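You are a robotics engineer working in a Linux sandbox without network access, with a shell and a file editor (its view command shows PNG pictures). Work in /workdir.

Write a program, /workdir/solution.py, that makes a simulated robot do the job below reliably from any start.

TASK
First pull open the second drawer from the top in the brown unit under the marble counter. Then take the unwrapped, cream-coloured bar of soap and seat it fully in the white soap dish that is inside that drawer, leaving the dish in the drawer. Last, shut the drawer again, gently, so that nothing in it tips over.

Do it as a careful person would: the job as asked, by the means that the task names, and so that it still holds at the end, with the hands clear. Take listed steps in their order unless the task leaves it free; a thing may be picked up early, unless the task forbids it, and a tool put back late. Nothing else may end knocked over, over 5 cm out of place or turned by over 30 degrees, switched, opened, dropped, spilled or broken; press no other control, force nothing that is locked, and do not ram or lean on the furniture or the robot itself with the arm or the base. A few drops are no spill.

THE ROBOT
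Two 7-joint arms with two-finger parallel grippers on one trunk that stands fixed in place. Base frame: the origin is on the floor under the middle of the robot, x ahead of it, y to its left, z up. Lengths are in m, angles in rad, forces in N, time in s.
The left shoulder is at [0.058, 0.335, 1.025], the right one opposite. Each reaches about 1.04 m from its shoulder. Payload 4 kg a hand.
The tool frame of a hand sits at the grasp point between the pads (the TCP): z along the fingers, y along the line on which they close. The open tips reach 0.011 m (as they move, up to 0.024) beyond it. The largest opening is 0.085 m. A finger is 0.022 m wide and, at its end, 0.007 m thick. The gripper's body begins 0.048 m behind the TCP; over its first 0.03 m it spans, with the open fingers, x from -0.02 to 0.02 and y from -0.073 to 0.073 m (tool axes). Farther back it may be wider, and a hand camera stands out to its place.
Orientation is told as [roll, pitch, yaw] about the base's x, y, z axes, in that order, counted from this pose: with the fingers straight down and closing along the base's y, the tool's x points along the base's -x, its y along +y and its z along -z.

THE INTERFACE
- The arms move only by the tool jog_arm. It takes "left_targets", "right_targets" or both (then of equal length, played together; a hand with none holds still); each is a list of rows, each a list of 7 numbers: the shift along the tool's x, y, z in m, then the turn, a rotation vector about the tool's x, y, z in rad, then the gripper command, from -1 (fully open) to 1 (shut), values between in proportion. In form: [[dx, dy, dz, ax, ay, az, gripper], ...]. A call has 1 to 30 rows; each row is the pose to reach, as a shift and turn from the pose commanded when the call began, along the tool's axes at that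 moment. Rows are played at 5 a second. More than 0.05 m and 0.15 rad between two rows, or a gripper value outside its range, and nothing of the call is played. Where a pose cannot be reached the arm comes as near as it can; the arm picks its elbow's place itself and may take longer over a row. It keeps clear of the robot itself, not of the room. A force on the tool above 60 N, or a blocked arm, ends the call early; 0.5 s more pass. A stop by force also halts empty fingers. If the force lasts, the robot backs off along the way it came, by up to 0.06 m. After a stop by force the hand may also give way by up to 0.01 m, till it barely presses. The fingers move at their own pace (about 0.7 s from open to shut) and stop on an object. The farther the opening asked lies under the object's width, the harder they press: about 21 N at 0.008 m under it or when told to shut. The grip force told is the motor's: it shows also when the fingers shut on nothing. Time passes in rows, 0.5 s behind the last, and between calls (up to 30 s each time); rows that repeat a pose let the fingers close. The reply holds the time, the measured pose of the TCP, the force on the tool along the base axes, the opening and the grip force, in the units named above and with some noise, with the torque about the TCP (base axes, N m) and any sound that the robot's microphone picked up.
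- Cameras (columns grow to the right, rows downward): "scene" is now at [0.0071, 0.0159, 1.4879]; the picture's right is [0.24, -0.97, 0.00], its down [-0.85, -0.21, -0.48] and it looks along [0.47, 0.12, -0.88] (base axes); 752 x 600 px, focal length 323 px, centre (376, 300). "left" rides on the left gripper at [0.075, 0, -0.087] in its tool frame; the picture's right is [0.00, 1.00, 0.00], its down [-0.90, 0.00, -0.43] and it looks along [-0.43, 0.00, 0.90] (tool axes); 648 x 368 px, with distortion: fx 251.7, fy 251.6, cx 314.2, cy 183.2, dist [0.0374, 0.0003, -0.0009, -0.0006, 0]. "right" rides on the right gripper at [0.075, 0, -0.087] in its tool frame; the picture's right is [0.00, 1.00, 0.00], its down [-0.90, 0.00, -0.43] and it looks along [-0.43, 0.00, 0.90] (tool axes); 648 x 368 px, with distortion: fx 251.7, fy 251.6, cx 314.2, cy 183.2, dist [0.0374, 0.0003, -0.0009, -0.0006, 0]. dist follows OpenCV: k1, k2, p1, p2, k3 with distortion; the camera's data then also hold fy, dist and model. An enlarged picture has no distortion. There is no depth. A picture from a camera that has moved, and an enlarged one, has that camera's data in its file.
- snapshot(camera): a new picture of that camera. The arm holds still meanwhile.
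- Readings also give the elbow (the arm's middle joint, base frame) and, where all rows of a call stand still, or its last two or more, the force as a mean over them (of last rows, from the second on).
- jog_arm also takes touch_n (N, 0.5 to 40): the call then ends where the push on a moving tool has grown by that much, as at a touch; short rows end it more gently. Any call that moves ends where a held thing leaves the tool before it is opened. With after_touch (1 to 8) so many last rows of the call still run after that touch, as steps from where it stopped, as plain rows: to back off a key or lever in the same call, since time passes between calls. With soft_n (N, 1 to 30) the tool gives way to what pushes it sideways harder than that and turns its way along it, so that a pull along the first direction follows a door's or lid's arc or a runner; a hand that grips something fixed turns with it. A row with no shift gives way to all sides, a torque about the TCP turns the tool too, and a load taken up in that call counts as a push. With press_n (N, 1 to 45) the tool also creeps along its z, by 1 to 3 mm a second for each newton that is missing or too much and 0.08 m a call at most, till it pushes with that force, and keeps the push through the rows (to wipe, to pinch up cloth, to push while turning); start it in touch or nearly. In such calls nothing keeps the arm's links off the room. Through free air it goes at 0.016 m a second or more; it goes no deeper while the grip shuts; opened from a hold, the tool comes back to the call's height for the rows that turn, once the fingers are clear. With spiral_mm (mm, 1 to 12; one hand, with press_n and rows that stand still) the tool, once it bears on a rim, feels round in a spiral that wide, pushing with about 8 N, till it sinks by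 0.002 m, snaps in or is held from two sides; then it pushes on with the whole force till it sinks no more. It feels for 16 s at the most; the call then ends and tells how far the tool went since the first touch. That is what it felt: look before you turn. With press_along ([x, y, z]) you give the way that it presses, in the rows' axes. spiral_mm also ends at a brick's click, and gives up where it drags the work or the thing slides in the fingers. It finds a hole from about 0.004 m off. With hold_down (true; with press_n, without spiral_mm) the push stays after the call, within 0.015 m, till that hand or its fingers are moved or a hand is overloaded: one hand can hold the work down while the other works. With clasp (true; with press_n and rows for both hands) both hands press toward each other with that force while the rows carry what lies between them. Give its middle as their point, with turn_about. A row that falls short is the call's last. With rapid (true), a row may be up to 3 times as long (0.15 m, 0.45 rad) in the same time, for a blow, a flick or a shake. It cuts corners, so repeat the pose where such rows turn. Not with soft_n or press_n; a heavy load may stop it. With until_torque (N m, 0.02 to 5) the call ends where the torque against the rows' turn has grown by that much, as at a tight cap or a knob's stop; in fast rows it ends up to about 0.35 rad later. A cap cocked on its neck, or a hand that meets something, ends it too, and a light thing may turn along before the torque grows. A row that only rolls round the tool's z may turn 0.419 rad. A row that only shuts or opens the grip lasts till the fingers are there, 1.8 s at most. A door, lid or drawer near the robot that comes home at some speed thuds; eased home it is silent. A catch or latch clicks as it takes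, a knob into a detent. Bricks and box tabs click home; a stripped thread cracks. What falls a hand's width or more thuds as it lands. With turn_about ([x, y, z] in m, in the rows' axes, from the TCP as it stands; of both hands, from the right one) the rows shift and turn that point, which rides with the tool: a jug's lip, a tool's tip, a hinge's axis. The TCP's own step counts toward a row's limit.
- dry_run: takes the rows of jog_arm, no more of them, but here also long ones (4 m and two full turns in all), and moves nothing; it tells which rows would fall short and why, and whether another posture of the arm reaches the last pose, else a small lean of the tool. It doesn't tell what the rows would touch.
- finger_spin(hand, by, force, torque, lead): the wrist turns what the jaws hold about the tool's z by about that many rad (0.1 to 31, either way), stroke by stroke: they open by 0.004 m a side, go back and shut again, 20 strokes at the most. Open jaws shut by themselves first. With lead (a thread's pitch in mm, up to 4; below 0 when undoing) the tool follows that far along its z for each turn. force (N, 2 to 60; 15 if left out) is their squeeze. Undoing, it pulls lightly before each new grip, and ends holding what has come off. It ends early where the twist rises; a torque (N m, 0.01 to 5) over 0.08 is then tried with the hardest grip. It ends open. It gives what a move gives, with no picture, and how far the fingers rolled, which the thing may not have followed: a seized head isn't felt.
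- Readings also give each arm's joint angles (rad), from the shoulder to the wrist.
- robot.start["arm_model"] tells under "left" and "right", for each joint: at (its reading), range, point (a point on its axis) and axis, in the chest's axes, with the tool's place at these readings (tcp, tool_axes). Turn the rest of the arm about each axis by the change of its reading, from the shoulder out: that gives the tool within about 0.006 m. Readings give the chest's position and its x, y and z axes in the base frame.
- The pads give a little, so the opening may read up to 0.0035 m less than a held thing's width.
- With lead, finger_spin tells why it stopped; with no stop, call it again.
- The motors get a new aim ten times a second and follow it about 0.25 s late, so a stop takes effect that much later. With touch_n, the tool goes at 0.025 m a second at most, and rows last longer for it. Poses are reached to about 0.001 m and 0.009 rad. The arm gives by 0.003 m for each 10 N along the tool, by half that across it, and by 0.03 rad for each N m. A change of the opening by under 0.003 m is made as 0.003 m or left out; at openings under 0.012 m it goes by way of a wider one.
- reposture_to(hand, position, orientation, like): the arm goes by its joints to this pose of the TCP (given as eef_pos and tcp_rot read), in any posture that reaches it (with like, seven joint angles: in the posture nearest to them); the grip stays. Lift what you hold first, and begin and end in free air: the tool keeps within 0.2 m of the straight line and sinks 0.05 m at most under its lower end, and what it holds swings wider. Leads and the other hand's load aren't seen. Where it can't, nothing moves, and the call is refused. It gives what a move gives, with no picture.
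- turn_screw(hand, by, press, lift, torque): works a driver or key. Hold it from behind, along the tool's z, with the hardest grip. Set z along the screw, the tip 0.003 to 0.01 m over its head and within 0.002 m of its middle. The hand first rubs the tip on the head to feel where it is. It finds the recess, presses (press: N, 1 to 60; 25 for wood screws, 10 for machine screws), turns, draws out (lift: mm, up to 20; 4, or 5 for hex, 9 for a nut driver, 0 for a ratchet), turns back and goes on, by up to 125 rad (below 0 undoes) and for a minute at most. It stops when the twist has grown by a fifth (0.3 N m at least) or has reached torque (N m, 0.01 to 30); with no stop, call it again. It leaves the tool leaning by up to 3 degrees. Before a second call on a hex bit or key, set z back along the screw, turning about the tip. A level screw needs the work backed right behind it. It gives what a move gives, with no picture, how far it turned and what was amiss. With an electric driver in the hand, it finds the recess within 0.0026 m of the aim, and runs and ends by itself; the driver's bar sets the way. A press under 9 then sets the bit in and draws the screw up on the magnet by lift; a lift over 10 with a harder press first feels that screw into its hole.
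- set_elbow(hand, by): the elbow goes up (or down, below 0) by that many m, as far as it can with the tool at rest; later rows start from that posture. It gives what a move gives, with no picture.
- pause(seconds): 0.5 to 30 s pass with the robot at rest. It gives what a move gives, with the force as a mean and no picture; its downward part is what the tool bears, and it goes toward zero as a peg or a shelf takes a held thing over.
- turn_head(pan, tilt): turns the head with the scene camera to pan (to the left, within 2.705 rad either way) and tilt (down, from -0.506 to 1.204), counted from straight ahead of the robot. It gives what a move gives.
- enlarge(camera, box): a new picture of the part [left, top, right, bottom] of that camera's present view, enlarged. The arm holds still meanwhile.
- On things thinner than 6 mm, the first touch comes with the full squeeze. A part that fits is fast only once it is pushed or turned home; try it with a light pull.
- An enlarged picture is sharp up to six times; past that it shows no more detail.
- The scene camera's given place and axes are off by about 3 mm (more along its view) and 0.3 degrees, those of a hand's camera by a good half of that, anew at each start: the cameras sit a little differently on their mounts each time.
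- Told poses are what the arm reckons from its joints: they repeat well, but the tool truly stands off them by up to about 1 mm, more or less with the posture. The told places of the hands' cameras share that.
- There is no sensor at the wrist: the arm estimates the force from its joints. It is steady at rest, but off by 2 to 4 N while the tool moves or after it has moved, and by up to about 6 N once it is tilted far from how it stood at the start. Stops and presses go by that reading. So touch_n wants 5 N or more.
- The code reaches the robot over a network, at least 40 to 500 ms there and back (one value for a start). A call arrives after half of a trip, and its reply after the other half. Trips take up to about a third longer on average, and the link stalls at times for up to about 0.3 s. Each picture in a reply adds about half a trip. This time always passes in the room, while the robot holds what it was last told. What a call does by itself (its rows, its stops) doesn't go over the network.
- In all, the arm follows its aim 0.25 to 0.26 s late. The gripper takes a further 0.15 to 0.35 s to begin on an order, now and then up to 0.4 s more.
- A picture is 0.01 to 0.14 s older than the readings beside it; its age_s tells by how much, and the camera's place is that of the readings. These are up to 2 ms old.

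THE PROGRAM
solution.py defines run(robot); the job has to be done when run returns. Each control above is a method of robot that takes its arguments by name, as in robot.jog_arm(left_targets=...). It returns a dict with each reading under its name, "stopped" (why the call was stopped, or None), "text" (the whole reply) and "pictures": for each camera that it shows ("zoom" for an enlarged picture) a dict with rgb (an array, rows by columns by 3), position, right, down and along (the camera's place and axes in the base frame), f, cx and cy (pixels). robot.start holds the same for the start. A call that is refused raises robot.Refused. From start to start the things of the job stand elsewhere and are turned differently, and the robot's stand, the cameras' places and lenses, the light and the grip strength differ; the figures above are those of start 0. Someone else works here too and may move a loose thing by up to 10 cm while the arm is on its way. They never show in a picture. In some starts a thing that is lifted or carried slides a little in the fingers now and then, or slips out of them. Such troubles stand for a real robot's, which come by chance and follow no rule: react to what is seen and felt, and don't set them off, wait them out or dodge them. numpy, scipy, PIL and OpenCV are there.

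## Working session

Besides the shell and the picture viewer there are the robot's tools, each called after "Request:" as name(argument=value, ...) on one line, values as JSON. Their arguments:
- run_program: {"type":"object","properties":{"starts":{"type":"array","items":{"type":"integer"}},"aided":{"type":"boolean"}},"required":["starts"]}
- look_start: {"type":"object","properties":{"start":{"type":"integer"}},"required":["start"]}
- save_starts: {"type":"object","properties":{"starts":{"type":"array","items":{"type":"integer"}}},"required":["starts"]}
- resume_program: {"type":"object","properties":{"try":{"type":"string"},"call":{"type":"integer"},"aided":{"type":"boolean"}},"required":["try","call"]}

Start 0 reads:
clock: 0.0
left_eef_pos: [0.5737, 0.2532, 0.9575]
left_tcp_rot: [0.0, 0.0, 0.0]
left_contact_force: [0.0, 0.0, 0.0]
left_moment: [0.0, 0.0, 0.0]
left_finger_gap: 0.0851
left_grasp_force: 0.2
left_joint angles: [-0.333, 0.745, -0.927, 1.347, 0.593, 1.335, 2.543]
left_elbow: [0.3231, 0.4301, 1.3369]
right_eef_pos: [0.5171, -0.1665, 0.9648]
right_tcp_rot: [0.0, 0.0, 0.001]
right_contact_force: [0.0, 0.0, 0.0]
right_moment: [0.0, 0.0, 0.0]
right_finger_gap: 0.0851
right_grasp_force: 0.0
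right_joint angles: [-0.082, 0.585, -0.7, 1.47, 0.387, 1.229, 2.475]
right_elbow: [0.2881, -0.3549, 1.3779]
chest position: [0.0001, 0.0001, 1.0248]
chest axes: [[1.0, 0.0004, 0.0], [-0.0004, 1.0, 0.0], [0.0, 0.0, 1.0]]
head pan, tilt: [0.246, 1.07]
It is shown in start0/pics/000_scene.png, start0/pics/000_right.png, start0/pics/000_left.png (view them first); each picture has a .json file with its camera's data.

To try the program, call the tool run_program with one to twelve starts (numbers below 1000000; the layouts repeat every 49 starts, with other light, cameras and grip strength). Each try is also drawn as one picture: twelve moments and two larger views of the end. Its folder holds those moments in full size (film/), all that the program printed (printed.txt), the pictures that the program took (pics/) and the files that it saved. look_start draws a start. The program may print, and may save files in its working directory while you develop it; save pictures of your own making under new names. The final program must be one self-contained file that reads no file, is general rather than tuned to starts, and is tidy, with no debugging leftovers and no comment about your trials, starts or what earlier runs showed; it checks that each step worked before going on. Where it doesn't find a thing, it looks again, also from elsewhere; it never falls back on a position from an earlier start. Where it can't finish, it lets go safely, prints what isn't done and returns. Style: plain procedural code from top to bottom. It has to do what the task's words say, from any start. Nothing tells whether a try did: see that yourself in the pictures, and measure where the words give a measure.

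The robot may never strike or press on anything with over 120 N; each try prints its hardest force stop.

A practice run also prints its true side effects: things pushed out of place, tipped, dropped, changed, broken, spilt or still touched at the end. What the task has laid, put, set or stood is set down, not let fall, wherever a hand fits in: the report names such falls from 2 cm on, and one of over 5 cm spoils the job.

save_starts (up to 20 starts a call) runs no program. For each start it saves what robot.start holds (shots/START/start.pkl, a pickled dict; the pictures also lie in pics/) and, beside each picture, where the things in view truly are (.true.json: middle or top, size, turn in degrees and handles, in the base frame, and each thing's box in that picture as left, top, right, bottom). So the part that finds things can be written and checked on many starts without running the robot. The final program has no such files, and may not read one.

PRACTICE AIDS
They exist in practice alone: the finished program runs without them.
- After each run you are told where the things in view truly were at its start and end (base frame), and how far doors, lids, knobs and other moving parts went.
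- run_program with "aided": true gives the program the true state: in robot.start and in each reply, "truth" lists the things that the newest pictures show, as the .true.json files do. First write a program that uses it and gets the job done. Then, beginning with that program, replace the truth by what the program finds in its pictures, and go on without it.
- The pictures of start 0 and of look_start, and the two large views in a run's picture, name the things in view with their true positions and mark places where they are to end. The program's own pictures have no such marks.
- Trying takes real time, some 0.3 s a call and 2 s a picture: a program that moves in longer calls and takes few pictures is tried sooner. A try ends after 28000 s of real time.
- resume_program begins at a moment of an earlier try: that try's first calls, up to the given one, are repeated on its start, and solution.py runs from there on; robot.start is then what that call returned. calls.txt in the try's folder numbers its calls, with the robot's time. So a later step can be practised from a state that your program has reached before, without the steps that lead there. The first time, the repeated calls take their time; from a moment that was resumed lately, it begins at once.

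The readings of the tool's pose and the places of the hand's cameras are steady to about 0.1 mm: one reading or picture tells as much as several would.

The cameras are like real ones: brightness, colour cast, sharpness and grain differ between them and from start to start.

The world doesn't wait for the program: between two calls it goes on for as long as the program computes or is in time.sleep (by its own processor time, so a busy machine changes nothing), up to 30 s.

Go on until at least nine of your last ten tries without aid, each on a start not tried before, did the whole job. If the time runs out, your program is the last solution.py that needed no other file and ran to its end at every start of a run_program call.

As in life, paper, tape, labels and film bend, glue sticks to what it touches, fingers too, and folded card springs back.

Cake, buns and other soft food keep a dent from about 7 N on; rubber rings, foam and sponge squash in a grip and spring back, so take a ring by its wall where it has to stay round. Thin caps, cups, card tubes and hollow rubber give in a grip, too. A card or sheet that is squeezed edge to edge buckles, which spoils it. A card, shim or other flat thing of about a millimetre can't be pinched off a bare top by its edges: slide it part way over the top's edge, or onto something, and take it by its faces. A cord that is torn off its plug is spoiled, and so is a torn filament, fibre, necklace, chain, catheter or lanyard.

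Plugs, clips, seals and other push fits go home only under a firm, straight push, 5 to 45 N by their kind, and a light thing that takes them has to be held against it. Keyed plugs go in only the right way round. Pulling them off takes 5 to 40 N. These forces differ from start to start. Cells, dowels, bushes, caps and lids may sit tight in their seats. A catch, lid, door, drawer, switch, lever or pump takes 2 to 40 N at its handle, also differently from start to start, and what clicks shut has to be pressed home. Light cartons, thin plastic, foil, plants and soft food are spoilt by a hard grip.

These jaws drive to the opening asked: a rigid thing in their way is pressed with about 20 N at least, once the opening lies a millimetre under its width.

```bash
cd /workdir; ls -laR . | head -50; cat start0/pics/*.json; nproc; python -V
```

```text
.:
total 16
drwxr-xr-x  4 agent agent 4096 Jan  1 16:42 .
drwxr-xr-x 22 root  root  4096 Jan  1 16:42 ..
drwxr-xr-x  2 agent agent 4096 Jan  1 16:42 pics
drwxr-xr-x  3 agent agent 4096 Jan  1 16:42 start0

./pics:
total 8
drwxr-xr-x 2 agent agent 4096 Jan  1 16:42 .
drwxr-xr-x 4 agent agent 4096 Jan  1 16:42 ..

./start0:
total 12
drwxr-xr-x 3 agent agent 4096 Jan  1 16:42 .
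drwxr-xr-x 4 agent agent 4096 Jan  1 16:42 ..
drwxr-xr-x 2 agent agent 4096 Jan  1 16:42 pics

./start0/pics:
total 1120
drwxr-xr-x 2 agent agent   4096 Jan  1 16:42 .
drwxr-xr-x 3 agent agent   4096 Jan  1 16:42 ..
-rw-r--r-- 1 agent agent    275 Jan  1  1970 000_left.json
-rw-r--r-- 1 agent agent 236597 Jan  1  1970 000_left.png
-rw-r--r-- 1 agent agent    274 Jan  1  1970 000_right.json
-rw-r--r-- 1 agent agent 345037 Jan  1  1970 000_right.png
-rw-r--r-- 1 agent agent    198 Jan  1  1970 000_scene.json
-rw-r--r-- 1 agent agent 539828 Jan  1  1970 000_scene.png
{"position": [0.5001, 0.252, 1.0444], "right": [-0.0002, 1.0, -0.0005], "down": [0.9021, 0.0004, 0.4314], "along": [0.4314, -0.0003, -0.9021], "f": 251.7, "cx": 314.2, "cy": 183.2, "fy": 251.6, "dist": [0.0374, 0.0003, -0.0009, -0.0006, 0], "model": "radial", "age_s": 0.041}{"position": [0.4424, -0.1672, 1.053], "right": [-0.0005, 1.0, -0.0005], "down": [0.902, 0.0007, 0.4318], "along": [0.4318, -0.0003, -0.902], "f": 251.7, "cx": 314.2, "cy": 183.2, "fy": 251.6, "dist": [0.0374, 0.0003, -0.0009, -0.0006, 0], "model": "radial", "age_s": 0.021}{"position": [0.0071, 0.0159, 1.4879], "right": [0.2448, -0.9696, 0.0], "down": [-0.8505, -0.2148, -0.4802], "along": [0.4656, 0.1176, -0.8772], "f": 323.1, "cx": 376.0, "cy": 300.0, "age_s": 0.051}2
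Python 3.13.15
```

View /workdir/start0/pics/000_scene.png

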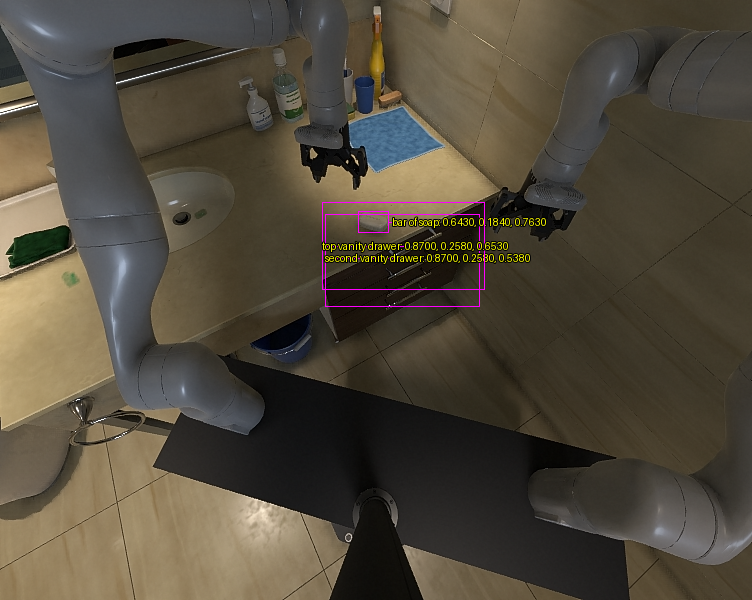

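View /workdir/start0/pics/000_right.png

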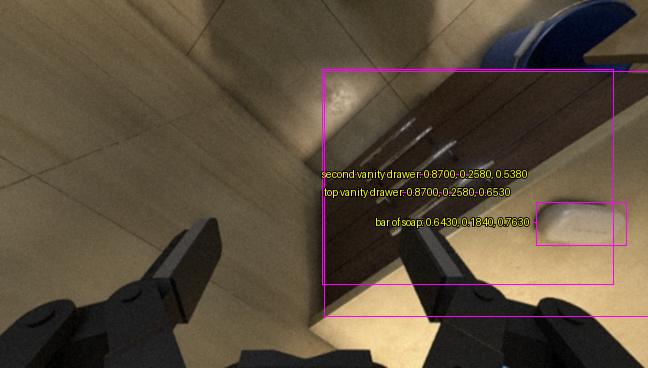

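View /workdir/start0/pics/000_left.png

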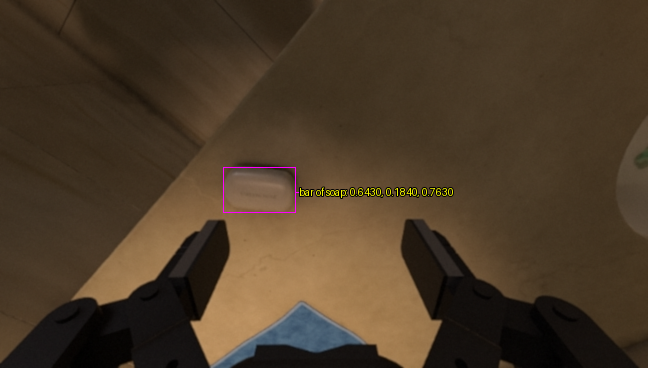

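Request:
save_starts(starts=[0,1,2,3,4,5,6,7,8,9,10,11,12,13,14,15,16,17,18,19])

```text
shots/0: start.pkl, pics/000_scene.true.json, pics/000_right.true.json, pics/000_left.true.json
shots/1: start.pkl, pics/000_scene.true.json, pics/000_right.true.json, pics/000_left.true.json
shots/2: start.pkl, pics/000_scene.true.json, pics/000_right.true.json, pics/000_left.true.json
shots/3: start.pkl, pics/000_scene.true.json, pics/000_right.true.json, pics/000_left.true.json
shots/4: start.pkl, pics/000_scene.true.json, pics/000_right.true.json, pics/000_left.true.json
shots/5: start.pkl, pics/000_scene.true.json, pics/000_right.true.json, pics/000_left.true.json
shots/6: start.pkl, pics/000_scene.true.json, pics/000_right.true.json, pics/000_left.true.json
shots/7: start.pkl, pics/000_scene.true.json, pics/000_right.true.json, pics/000_left.true.json
shots/8: start.pkl, pics/000_scene.true.json, pics/000_right.true.json, pics/000_left.true.json
shots/9: start.pkl, pics/000_scene.true.json, pics/000_right.true.json, pics/000_left.true.json
shots/10: start.pkl, pics/000_scene.true.json, pics/000_right.true.json, pics/000_left.true.json
shots/11: start.pkl, pics/000_scene.true.json, pics/000_right.true.json, pics/000_left.true.json
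shots/12: start.pkl, pics/000_scene.true.json, pics/000_right.true.json, pics/000_left.true.json
shots/13: start.pkl, pics/000_scene.true.json, pics/000_right.true.json, pics/000_left.true.json
shots/14: start.pkl, pics/000_scene.true.json, pics/000_right.true.json, pics/000_left.true.json
shots/15: start.pkl, pics/000_scene.true.json, pics/000_right.true.json, pics/000_left.true.json
shots/16: start.pkl, pics/000_scene.true.json, pics/000_right.true.json, pics/000_left.true.json
shots/17: start.pkl, pics/000_scene.true.json, pics/000_right.true.json, pics/000_left.true.json
shots/18: start.pkl, pics/000_scene.true.json, pics/000_right.true.json, pics/000_left.true.json
shots/19: start.pkl, pics/000_scene.true.json, pics/000_right.true.json, pics/000_left.true.json
```

Request:
look_start(start=1)

```text
clock: 0.0
left_eef_pos: [0.4921, 0.2312, 1.0426]
left_tcp_rot: [0.001, 0.0, 0.004]
left_contact_force: [0.0, 0.0, 0.0]
left_moment: [0.0, 0.0, 0.0]
left_finger_gap: 0.0853
left_grasp_force: 0.1
left_joint angles: [-0.461, 0.581, -1.18, 1.44, 0.536, 1.473, 2.429]
left_elbow: [0.2577, 0.439, 1.38]
right_eef_pos: [0.5227, -0.15, 0.957]
right_tcp_rot: [0.0, 0.0, 0.0]
right_contact_force: [0.0, 0.0, 0.0]
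right_moment: [0.0, 0.0, 0.0]
right_finger_gap: 0.0853
right_grasp_force: 0.0
right_joint angles: [-0.052, 0.625, -0.721, 1.443, 0.422, 1.232, 2.426]
right_elbow: [0.302, -0.35, 1.369]
chest position: [0.0, -0.0001, 1.0248]
chest axes: [[1.0, 0.0004, 0.0], [-0.0004, 1.0, 0.0], [0.0, 0.0, 1.0]]
head pan, tilt: [0.236, 1.0]
pictures: runs/002_start1/pics/000_scene.png, runs/002_start1/pics/000_right.png, runs/002_start1/pics/000_left.png
```

```bash
cd /workdir; cat shots/0/pics/*.true.json; echo; cat shots/1/pics/000_scene.true.json; python -c "
import pickle
d=pickle.load(open('shots/0/start.pkl','rb'))
for k,v in d.items():
    if k=='pictures':
        for c,p in v.items(): print(c,{a:(b if a!='rgb' else b.shape) for a,b in p.items()})
    else: print(k,':',v)
"; pip list 2>/dev/null
```

```text
{"time_s": 0.0, "things": [{"name": "second vanity drawer", "centre": [0.87, 0.258, 0.538], "handles": [[0.661, 0.049, 0.552]], "moves": "slides", "axis": [-0.71, -0.71, 0.0], "now": 0.0, "shut_open": [0.0, 0.575]}, {"name": "bar of soap", "centre": [0.643, 0.184, 0.763], "size": [0.087, 0.057, 0.03], "yaw": -96.0, "tilt": 0, "foot_top_z": [0.748, 0.778], "box": [223, 167, 295, 212]}, {"name": "top vanity drawer", "centre": [0.87, 0.258, 0.653], "handles": [[0.661, 0.049, 0.667]], "moves": "slides", "axis": [-0.71, -0.71, 0.0], "now": 0.0, "shut_open": [0.0, 0.575]}]}{"time_s": 0.0, "things": [{"name": "second vanity drawer", "centre": [0.87, 0.258, 0.538], "handles": [[0.661, 0.049, 0.552]], "moves": "slides", "axis": [-0.71, -0.71, 0.0], "now": 0.0, "shut_open": [0.0, 0.575], "box": [322, 69, 613, 284]}, {"name": "bar of soap", "centre": [0.643, 0.184, 0.763], "size": [0.087, 0.057, 0.03], "yaw": -96.0, "tilt": 0, "foot_top_z": [0.748, 0.778], "box": [536, 202, 626, 245]},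 {"name": "top vanity drawer", "centre": [0.87, 0.258, 0.653], "handles": [[0.661, 0.049, 0.667]], "moves": "slides", "axis": [-0.71, -0.71, 0.0], "now": 0.0, "shut_open": [0.0, 0.575], "box": [324, 71, 653, 316]}]}{"time_s": 0.0, "things": [{"name": "second vanity drawer", "centre": [0.87, 0.258, 0.538], "handles": [[0.661, 0.049, 0.552]], "moves": "slides", "axis": [-0.71, -0.71, 0.0], "now": 0.0, "shut_open": [0.0, 0.575], "box": [325, 214, 479, 306]}, {"name": "bar of soap", "centre": [0.643, 0.184, 0.763], "size": [0.087, 0.057, 0.03], "yaw": -96.0, "tilt": 0, "foot_top_z": [0.748, 0.778], "box": [358, 211, 388, 232]}, {"name": "top vanity drawer", "centre": [0.87, 0.258, 0.653], "handles": [[0.661, 0.049, 0.667]], "moves": "slides", "axis": [-0.71, -0.71, 0.0], "now": 0.0, "shut_open": [0.0, 0.575], "box": [322, 202, 484, 289]}]}
{"time_s": 0.0, "things": [{"name": "second vanity drawer", "centre": [0.799, 0.329, 0.538], "handles": [[0.59, 0.12, 0.552]], "moves": "slides", "axis": [-0.71, -0.71, 0.0], "now": 0.0, "shut_open": [0.0, 0.575], "box": [278, 241, 462, 351]}, {"name": "bar of soap", "centre": [0.737, 0.13, 0.763], "size": [0.087, 0.057, 0.03], "yaw": 105.0, "tilt": 0, "foot_top_z": [0.748, 0.778], "box": [379, 208, 411, 227]}]}stopped : None
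text : clock: 0.0
left_eef_pos: [0.5737, 0.2532, 0.9575]
left_tcp_rot: [0.0, 0.0, 0.0]
left_contact_force: [0.0, 0.0, 0.0]
left_moment: [0.0, 0.0, 0.0]
left_finger_gap: 0.0851
left_grasp_force: 0.2
left_joint angles: [-0.333, 0.745, -0.927, 1.347, 0.593, 1.335, 2.543]
left_elbow: [0.3231, 0.4301, 1.3369]
right_eef_pos: [0.5171, -0.1665, 0.9648]
right_tcp_rot: [0.0, 0.0, 0.001]
right_contact_force: [0.0, 0.0, 0.0]
right_moment: [0.0, 0.0, 0.0]
right_finger_gap: 0.0851
right_grasp_force: 0.0
right_joint angles: [-0.082, 0.585, -0.7, 1.47, 0.387, 1.229, 2.475]
right_elbow: [0.2881, -0.3549, 1.3779]
chest position: [0.0001, 0.0001, 1.0248]
chest axes: [[1.0, 0.0004, 0.0], [-0.0004, 1.0, 0.0], [0.0, 0.0, 1.0]]
head pan, tilt: [0.246, 1.07]
clock : 0.0
left_eef_pos : [0.5737, 0.2532, 0.9575]
left_tcp_rot : [0.0, 0.0, 0.0]
left_contact_force : [0.0, 0.0, 0.0]
left_moment : [0.0, 0.0, 0.0]
left_finger_gap : 0.0851
left_grasp_force : 0.2
left_joint angles : [-0.333, 0.745, -0.927, 1.347, 0.593, 1.335, 2.543]
left_elbow : [0.3231, 0.4301, 1.3369]
right_eef_pos : [0.5171, -0.1665, 0.9648]
right_tcp_rot : [0.0, 0.0, 0.001]
right_contact_force : [0.0, 0.0, 0.0]
right_moment : [0.0, 0.0, 0.0]
right_finger_gap : 0.0851
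right_grasp_force : 0.0
right_joint angles : [-0.082, 0.585, -0.7, 1.47, 0.387, 1.229, 2.475]
right_elbow : [0.2881, -0.3549, 1.3779]
chest position : [0.0001, 0.0001, 1.0248]
chest axes : [[1.0, 0.0004, 0.0], [-0.0004, 1.0, 0.0], [0.0, 0.0, 1.0]]
head pan, tilt : [0.246, 1.07]
scene {'position': array([0.0071, 0.0159, 1.4879]), 'right': array([ 0.2448, -0.9696,  0.    ]), 'down': array([-0.8505, -0.2148, -0.4802]), 'along': array([ 0.4656,  0.1176, -0.8772]), 'f': 323.1, 'cx': 376.0, 'cy': 300.0, 'age_s': 0.051, 'rgb': (600, 752, 3)}
right {'position': array([ 0.4424, -0.1672,  1.053 ]), 'right': array([-5.e-04,  1.e+00, -5.e-04]), 'down': array([9.020e-01, 7.000e-04, 4.318e-01]), 'along': array([ 4.318e-01, -3.000e-04, -9.020e-01]), 'f': 251.7, 'cx': 314.2, 'cy': 183.2, 'fy': 251.6, 'dist': array([ 0.0374,  0.0003, -0.0009, -0.0006,  0.    ]), 'model': 'radial', 'age_s': 0.021, 'rgb': (368, 648, 3)}
left {'position': array([0.5001, 0.252 , 1.0444]), 'right': array([-2.e-04,  1.e+00, -5.e-04]), 'down': array([9.021e-01, 4.000e-04, 4.314e-01]), 'along': array([ 4.314e-01, -3.000e-04, -9.021e-01]), 'f': 251.7, 'cx': 314.2, 'cy': 183.2, 'fy': 251.6, 'dist': array([ 0.0374,  0.0003, -0.0009, -0.0006,  0.    ]), 'model': 'radial', 'age_s': 0.041, 'rgb': (368, 648, 3)}
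arm_model : {'left': {'at': [-0.33388, 0.74595, -0.92712, 1.34722, 0.59289, 1.33448, 2.54364], 'range': [[-3.05433, 3.05433], [-2.19911, 2.19911], [-3.05433, 3.05433], [0.03491, 2.53073], [-3.05433, 3.05433], [-2.04204, 2.04204], [-3.05433, 3.05433]], 'point': [[0.06, 0.33, -0.1284], [0.0582, 0.3351, 0.0], [0.191, 0.3879, 0.1545], [0.3237, 0.4298, 0.3125], [0.4889, 0.311, 0.2671], [0.574, 0.253, 0.2423], [0.5739, 0.2529, 0.0748]], 'axis': [[0.0, 0.0, -1.0], [-0.3277, 0.9448, 0.0], [0.6412, 0.2224, 0.7344], [0.3583, 0.7596, -0.5428], [0.8038, -0.5467, -0.2344], [0.5625, 0.8268, 0.0005], [0.0001, 0.0005, -1.0]], 'slides': [False, False, False, False, False, False, False], 'tcp': [0.5739, 0.253, -0.0672], 'tool_axes': [[-1.0, -0.0005, -0.0001], [-0.0005, 1.0, 0.0005], [0.0001, 0.0005, -1.0]]}, 'right': {'at': [-0.08151, 0.58538, -0.70058, 1.46939, 0.38781, 1.22801, 2.47488], 'range': [[-3.05433, 3.05433], [-2.19911, 2.19911], [-3.05433, 3.05433], [0.03491, 2.53073], [-3.05433, 3.05433], [-2.04204, 2.04204], [-3.05433, 3.05433]], 'point': [[0.06, -0.33, -0.1284], [0.0596, -0.3354, 0.0], [0.1749, -0.3512, 0.1753], [0.2878, -0.3555, 0.353], [0.4389, -0.2288, 0.2852], [0.5172, -0.1669, 0.2496], [0.5171, -0.1668, 0.0822]], 'axis': [[0.0, 0.0, 1.0], [0.0814, 0.9967, 0.0], [-0.5508, 0.045, -0.8335], [-0.4732, 0.8057, 0.3562], [-0.7398, -0.583, 0.3359], [-0.619, 0.7854, -0.0001], [-0.0002, -0.0001, 1.0]], 'slides': [False, False, False, False, False, False, False], 'tcp': [0.5171, -0.1668, -0.0599], 'tool_axes': [[-1.0, -0.0007, -0.0002], [-0.0007, 1.0, 0.0001], [0.0002, 0.0001, -1.0]]}}
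```

Request:
save_starts(starts=[20,21,22,23,24,25,26,27,28,29,30,31,32,33,34,35])

```text
shots/20: start.pkl, pics/000_scene.true.json, pics/000_right.true.json, pics/000_left.true.json
shots/21: start.pkl, pics/000_scene.true.json, pics/000_right.true.json, pics/000_left.true.json
shots/22: start.pkl, pics/000_scene.true.json, pics/000_right.true.json, pics/000_left.true.json
shots/23: start.pkl, pics/000_scene.true.json, pics/000_right.true.json, pics/000_left.true.json
shots/24: start.pkl, pics/000_scene.true.json, pics/000_right.true.json, pics/000_left.true.json
shots/25: start.pkl, pics/000_scene.true.json, pics/000_right.true.json, pics/000_left.true.json
shots/26: start.pkl, pics/000_scene.true.json, pics/000_right.true.json, pics/000_left.true.json
shots/27: start.pkl, pics/000_scene.true.json, pics/000_right.true.json, pics/000_left.true.json
shots/28: start.pkl, pics/000_scene.true.json, pics/000_right.true.json, pics/000_left.true.json
shots/29: start.pkl, pics/000_scene.true.json, pics/000_right.true.json, pics/000_left.true.json
shots/30: start.pkl, pics/000_scene.true.json, pics/000_right.true.json, pics/000_left.true.json
shots/31: start.pkl, pics/000_scene.true.json, pics/000_right.true.json, pics/000_left.true.json
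shots/32: start.pkl, pics/000_scene.true.json, pics/000_right.true.json, pics/000_left.true.json
shots/33: start.pkl, pics/000_scene.true.json, pics/000_right.true.json, pics/000_left.true.json
shots/34: start.pkl, pics/000_scene.true.json, pics/000_right.true.json, pics/000_left.true.json
shots/35: start.pkl, pics/000_scene.true.json, pics/000_right.true.json, pics/000_left.true.json
```

```bash
cd /workdir; cat > tools_list.py <<'E'
import json,pickle,glob,numpy as np
for s in range(36):
    d=pickle.load(open(f'shots/{s}/start.pkl','rb'))
    T={}
    for c in ['scene','left','right']:
        for t in json.load(open(f'shots/{s}/pics/000_{c}.true.json'))['things']: T[t['name']]=t
    dr=T.get('second vanity drawer',{}); so=T.get('bar of soap',{})
    print(s,dr.get('handles'),dr.get('axis'),dr.get('now'),so.get('centre'),so.get('size'),so.get('yaw'),[k for k in T if k not in('second vanity drawer','bar of soap','top vanity drawer')],d['left_eef_pos'],d['right_eef_pos'],d['head pan, tilt'])
E
python tools_list.py; python - <<'E'
from PIL import Image
for k in range(3):
    W=Image.new('RGB',(752*4//1,600*3))
    for i in range(12):
        W.paste(Image.open(f'/workdir/shots/{k*12+i}/pics/000_scene.png'),((i%4)*752,(i//4)*600))
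    W.resize((2000,1197)).save(f'/workdir/pics/m{k}.jpg',quality=90)
E
```

```text
0 [[0.661, 0.049, 0.552]] [-0.71, -0.71, 0.0] 0.0 [0.643, 0.184, 0.763] [0.087, 0.057, 0.03] -96.0 [] [0.5737, 0.2532, 0.9575] [0.5171, -0.1665, 0.9648] [0.246, 1.07]
1 [[0.59, 0.12, 0.552]] [-0.71, -0.71, 0.0] 0.0 [0.737, 0.13, 0.763] [0.087, 0.057, 0.03] 105.0 [] [0.4921, 0.2312, 1.0426] [0.5227, -0.15, 0.957] [0.236, 1.0]
2 [[0.732, -0.022, 0.552]] [-0.71, -0.71, 0.0] 0.0 [0.912, 0.075, 0.763] [0.087, 0.057, 0.03] 153.0 [] [0.4995, 0.2141, 1.012] [0.4896, -0.235, 1.0137] [-0.016, 0.852]
3 [[0.661, 0.19, 0.552]] [-0.71, -0.71, 0.0] 0.0 [0.715, 0.467, 0.763] [0.087, 0.057, 0.03] -129.0 [] [0.5251, 0.4307, 1.0596] [0.4582, -0.0366, 0.9958] [0.316, 0.995]
4 [[0.652, -0.183, 0.552]] [-1.0, 0.0, 0.0] 0.0 [0.71, 0.073, 0.763] [0.087, 0.057, 0.03] 36.0 [] [0.5352, 0.0945, 0.9812] [0.4857, -0.3345, 1.002] [-0.318, 1.004]
5 [[0.59, 0.12, 0.552]] [-0.71, -0.71, 0.0] 0.0 [0.715, 0.238, 0.763] [0.087, 0.057, 0.03] 47.0 [] [0.4686, 0.2753, 1.0229] [0.5193, -0.1601, 0.9608] [0.365, 1.089]
6 [[0.52, 0.19, 0.552]] [-0.71, -0.71, 0.0] 0.0 [0.608, 0.174, 0.763] [0.087, 0.057, 0.03] -125.0 [] [0.5097, 0.365, 1.0508] [0.5261, -0.1317, 1.0191] [0.319, 1.086]
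7 [[0.652, -0.183, 0.552]] [-1.0, 0.0, 0.0] 0.0 [0.799, 0.187, 0.763] [0.087, 0.057, 0.03] 7.0 [] [0.4514, 0.0882, 1.037] [0.4854, -0.3583, 1.0035] [-0.204, 0.894]
8 [[0.661, 0.261, 0.552]] [-0.71, -0.71, 0.0] 0.0 [0.65, 0.636, 0.763] [0.087, 0.057, 0.03] -123.0 [] [0.444, 0.578, 1.041] [0.3756, 0.0217, 0.9708] [0.349, 1.045]
9 [[0.732, 0.261, 0.552]] [-0.71, -0.71, 0.0] 0.0 [0.756, 0.5, 0.763] [0.087, 0.057, 0.03] -36.0 [] [0.4523, 0.4322, 1.0519] [0.3763, -0.021, 1.0271] [0.618, 0.944]
10 [[0.52, 0.19, 0.552]] [-0.71, -0.71, 0.0] 0.0 [0.657, 0.302, 0.763] [0.087, 0.057, 0.03] 94.0 [] [0.4501, 0.3049, 1.055] [0.4477, -0.1079, 1.0417] [0.195, 1.117]
11 [[0.732, -0.022, 0.552]] [-0.71, -0.71, 0.0] 0.0 [0.836, 0.203, 0.763] [0.087, 0.057, 0.03] 153.0 [] [0.5095, 0.1893, 0.9728] [0.5139, -0.1772, 1.0222] [-0.166, 0.962]
12 [[0.732, -0.022, 0.552]] [-0.71, -0.71, 0.0] 0.0 [0.717, 0.34, 0.763] [0.087, 0.057, 0.03] 95.0 [] [0.4986, 0.2151, 1.0042] [0.5149, -0.1739, 0.9548] [0.222, 0.937]
13 [[0.661, 0.049, 0.552]] [-0.71, -0.71, 0.0] 0.0 [0.556, 0.22, 0.763] [0.087, 0.057, 0.03] -70.0 [] [0.515, 0.2758, 1.03] [0.4857, -0.244, 1.0151] [0.264, 1.1]
14 [[0.652, -0.183, 0.552]] [-1.0, 0.0, 0.0] 0.0 [0.766, 0.181, 0.763] [0.087, 0.057, 0.03] -25.0 [] [0.5347, 0.1022, 0.9937] [0.4835, -0.2481, 1.0124] [-0.086, 1.033]
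15 [[0.652, -0.183, 0.552]] [-1.0, 0.0, 0.0] 0.0 [0.764, 0.139, 0.763] [0.087, 0.057, 0.03] 93.0 [] [0.5267, 0.133, 0.9626] [0.5123, -0.2935, 0.9744] [-0.187, 0.991]
16 [[0.59, 0.12, 0.552]] [-0.71, -0.71, 0.0] 0.0 [0.71, 0.241, 0.763] [0.087, 0.057, 0.03] -126.0 [] [0.4825, 0.2509, 1.0177] [0.5213, -0.1534, 0.969] [0.278, 1.119]
17 [[0.752, -0.183, 0.552]] [-1.0, 0.0, 0.0] 0.0 [0.854, 0.03, 0.763] [0.087, 0.057, 0.03] -7.0 [] [0.5301, 0.1196, 0.9618] [0.4985, -0.3804, 1.0575] [0.019, 0.991]
18 [[0.59, 0.12, 0.552]] [-0.71, -0.71, 0.0] 0.0 [0.684, 0.269, 0.763] [0.087, 0.057, 0.03] -90.0 [] [0.5518, 0.2981, 0.9627] [0.5138, -0.177, 0.9905] [0.3, 1.101]
19 [[0.732, 0.12, 0.552]] [-0.71, -0.71, 0.0] 0.0 [0.794, 0.178, 0.763] [0.087, 0.057, 0.03] -179.0 [] [0.4976, 0.22, 0.9905] [0.5268, -0.1335, 0.9596] [0.522, 1.038]
20 [[0.661, 0.19, 0.552]] [-0.71, -0.71, 0.0] 0.0 [0.735, 0.217, 0.763] [0.087, 0.057, 0.03] 159.0 [] [0.582, 0.4347, 0.9616] [0.5341, -0.1011, 0.9829] [0.436, 1.011]
21 [[0.732, 0.12, 0.552]] [-0.71, -0.71, 0.0] 0.0 [0.739, 0.357, 0.763] [0.087, 0.057, 0.03] -177.0 [] [0.5655, 0.3719, 0.9823] [0.5379, -0.0779, 0.9934] [0.379, 1.077]
22 [[0.732, 0.12, 0.552]] [-0.71, -0.71, 0.0] 0.0 [0.864, 0.143, 0.763] [0.087, 0.057, 0.03] 119.0 [] [0.5143, 0.3296, 1.0572] [0.4351, -0.1486, 1.0508] [-0.129, 0.963]
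23 [[0.661, 0.12, 0.552]] [-0.71, -0.71, 0.0] 0.0 [0.82, 0.201, 0.763] [0.087, 0.057, 0.03] 38.0 [] [0.5199, 0.3499, 0.9796] [0.4499, -0.0953, 1.0484] [0.208, 0.953]
24 [[0.702, -0.233, 0.552]] [-1.0, 0.0, 0.0] 0.0 [0.817, -0.176, 0.763] [0.087, 0.057, 0.03] 179.0 [] [0.3761, -0.0005, 0.9977] [0.49, -0.3906, 1.0624] [-0.309, 0.824]
25 [[0.652, -0.483, 0.552]] [-1.0, 0.0, 0.0] 0.0 [0.788, -0.291, 0.763] [0.087, 0.057, 0.03] 141.0 [] [0.3742, -0.0371, 1.0281] [0.3742, -0.5344, 1.0258] [-0.717, 1.009]
26 [[0.661, 0.049, 0.552]] [-0.71, -0.71, 0.0] 0.0 [0.856, 0.15, 0.763] [0.087, 0.057, 0.03] 46.0 [] [0.5032, 0.2074, 1.016] [0.5066, -0.1973, 1.0201] [-0.197, 0.941]
27 [[0.732, 0.12, 0.552]] [-0.71, -0.71, 0.0] 0.0 [0.781, 0.191, 0.763] [0.087, 0.057, 0.03] -45.0 [] [0.493, 0.2296, 1.0127] [0.5147, -0.1743, 0.9546] [0.063, 0.874]
28 [[0.59, 0.19, 0.552]] [-0.71, -0.71, 0.0] 0.0 [0.546, 0.479, 0.763] [0.087, 0.057, 0.03] 111.0 [] [0.4742, 0.4104, 1.0318] [0.3759, -0.0147, 1.0204] [0.22, 1.07]
29 [[0.767, 0.084, 0.552]] [-0.71, -0.71, 0.0] 0.0 [0.735, 0.181, 0.763] [0.087, 0.057, 0.03] 88.0 [] [0.481, 0.2533, 1.0452] [0.5155, -0.1719, 0.9577] [0.202, 0.967]
30 [[0.59, 0.12, 0.552]] [-0.71, -0.71, 0.0] 0.0 [0.542, 0.336, 0.763] [0.087, 0.057, 0.03] 21.0 [] [0.5171, 0.405, 1.0237] [0.3731, -0.0454, 1.063] [0.482, 1.082]
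31 [[0.59, 0.19, 0.552]] [-0.71, -0.71, 0.0] 0.0 [0.655, 0.207, 0.763] [0.087, 0.057, 0.03] -160.0 [] [0.5192, 0.3516, 1.0155] [0.4456, -0.1138, 1.0393] [0.005, 0.97]
32 [[0.661, 0.12, 0.552]] [-0.71, -0.71, 0.0] 0.0 [0.556, 0.394, 0.763] [0.087, 0.057, 0.03] -132.0 [] [0.4535, 0.2995, 1.0579] [0.4388, -0.1373, 1.0506] [0.298, 1.096]
33 [[0.767, 0.014, 0.552]] [-0.71, -0.71, 0.0] 0.0 [0.72, 0.286, 0.763] [0.087, 0.057, 0.03] 20.0 [] [0.4708, 0.2717, 1.0092] [0.5115, -0.1843, 1.0378] [0.033, 1.047]
34 [[0.732, 0.049, 0.552]] [-0.71, -0.71, 0.0] 0.0 [0.633, 0.259, 0.763] [0.087, 0.057, 0.03] 96.0 [] [0.4995, 0.2145, 1.0464] [0.5102, -0.1867, 1.0191] [0.073, 0.862]
35 [[0.661, 0.19, 0.552]] [-0.71, -0.71, 0.0] 0.0 [0.503, 0.476, 0.763] [0.087, 0.057, 0.03] -125.0 [] [0.4967, 0.521, 1.0171] [0.3751, -0.0195, 1.0028] [0.304, 1.103]
```

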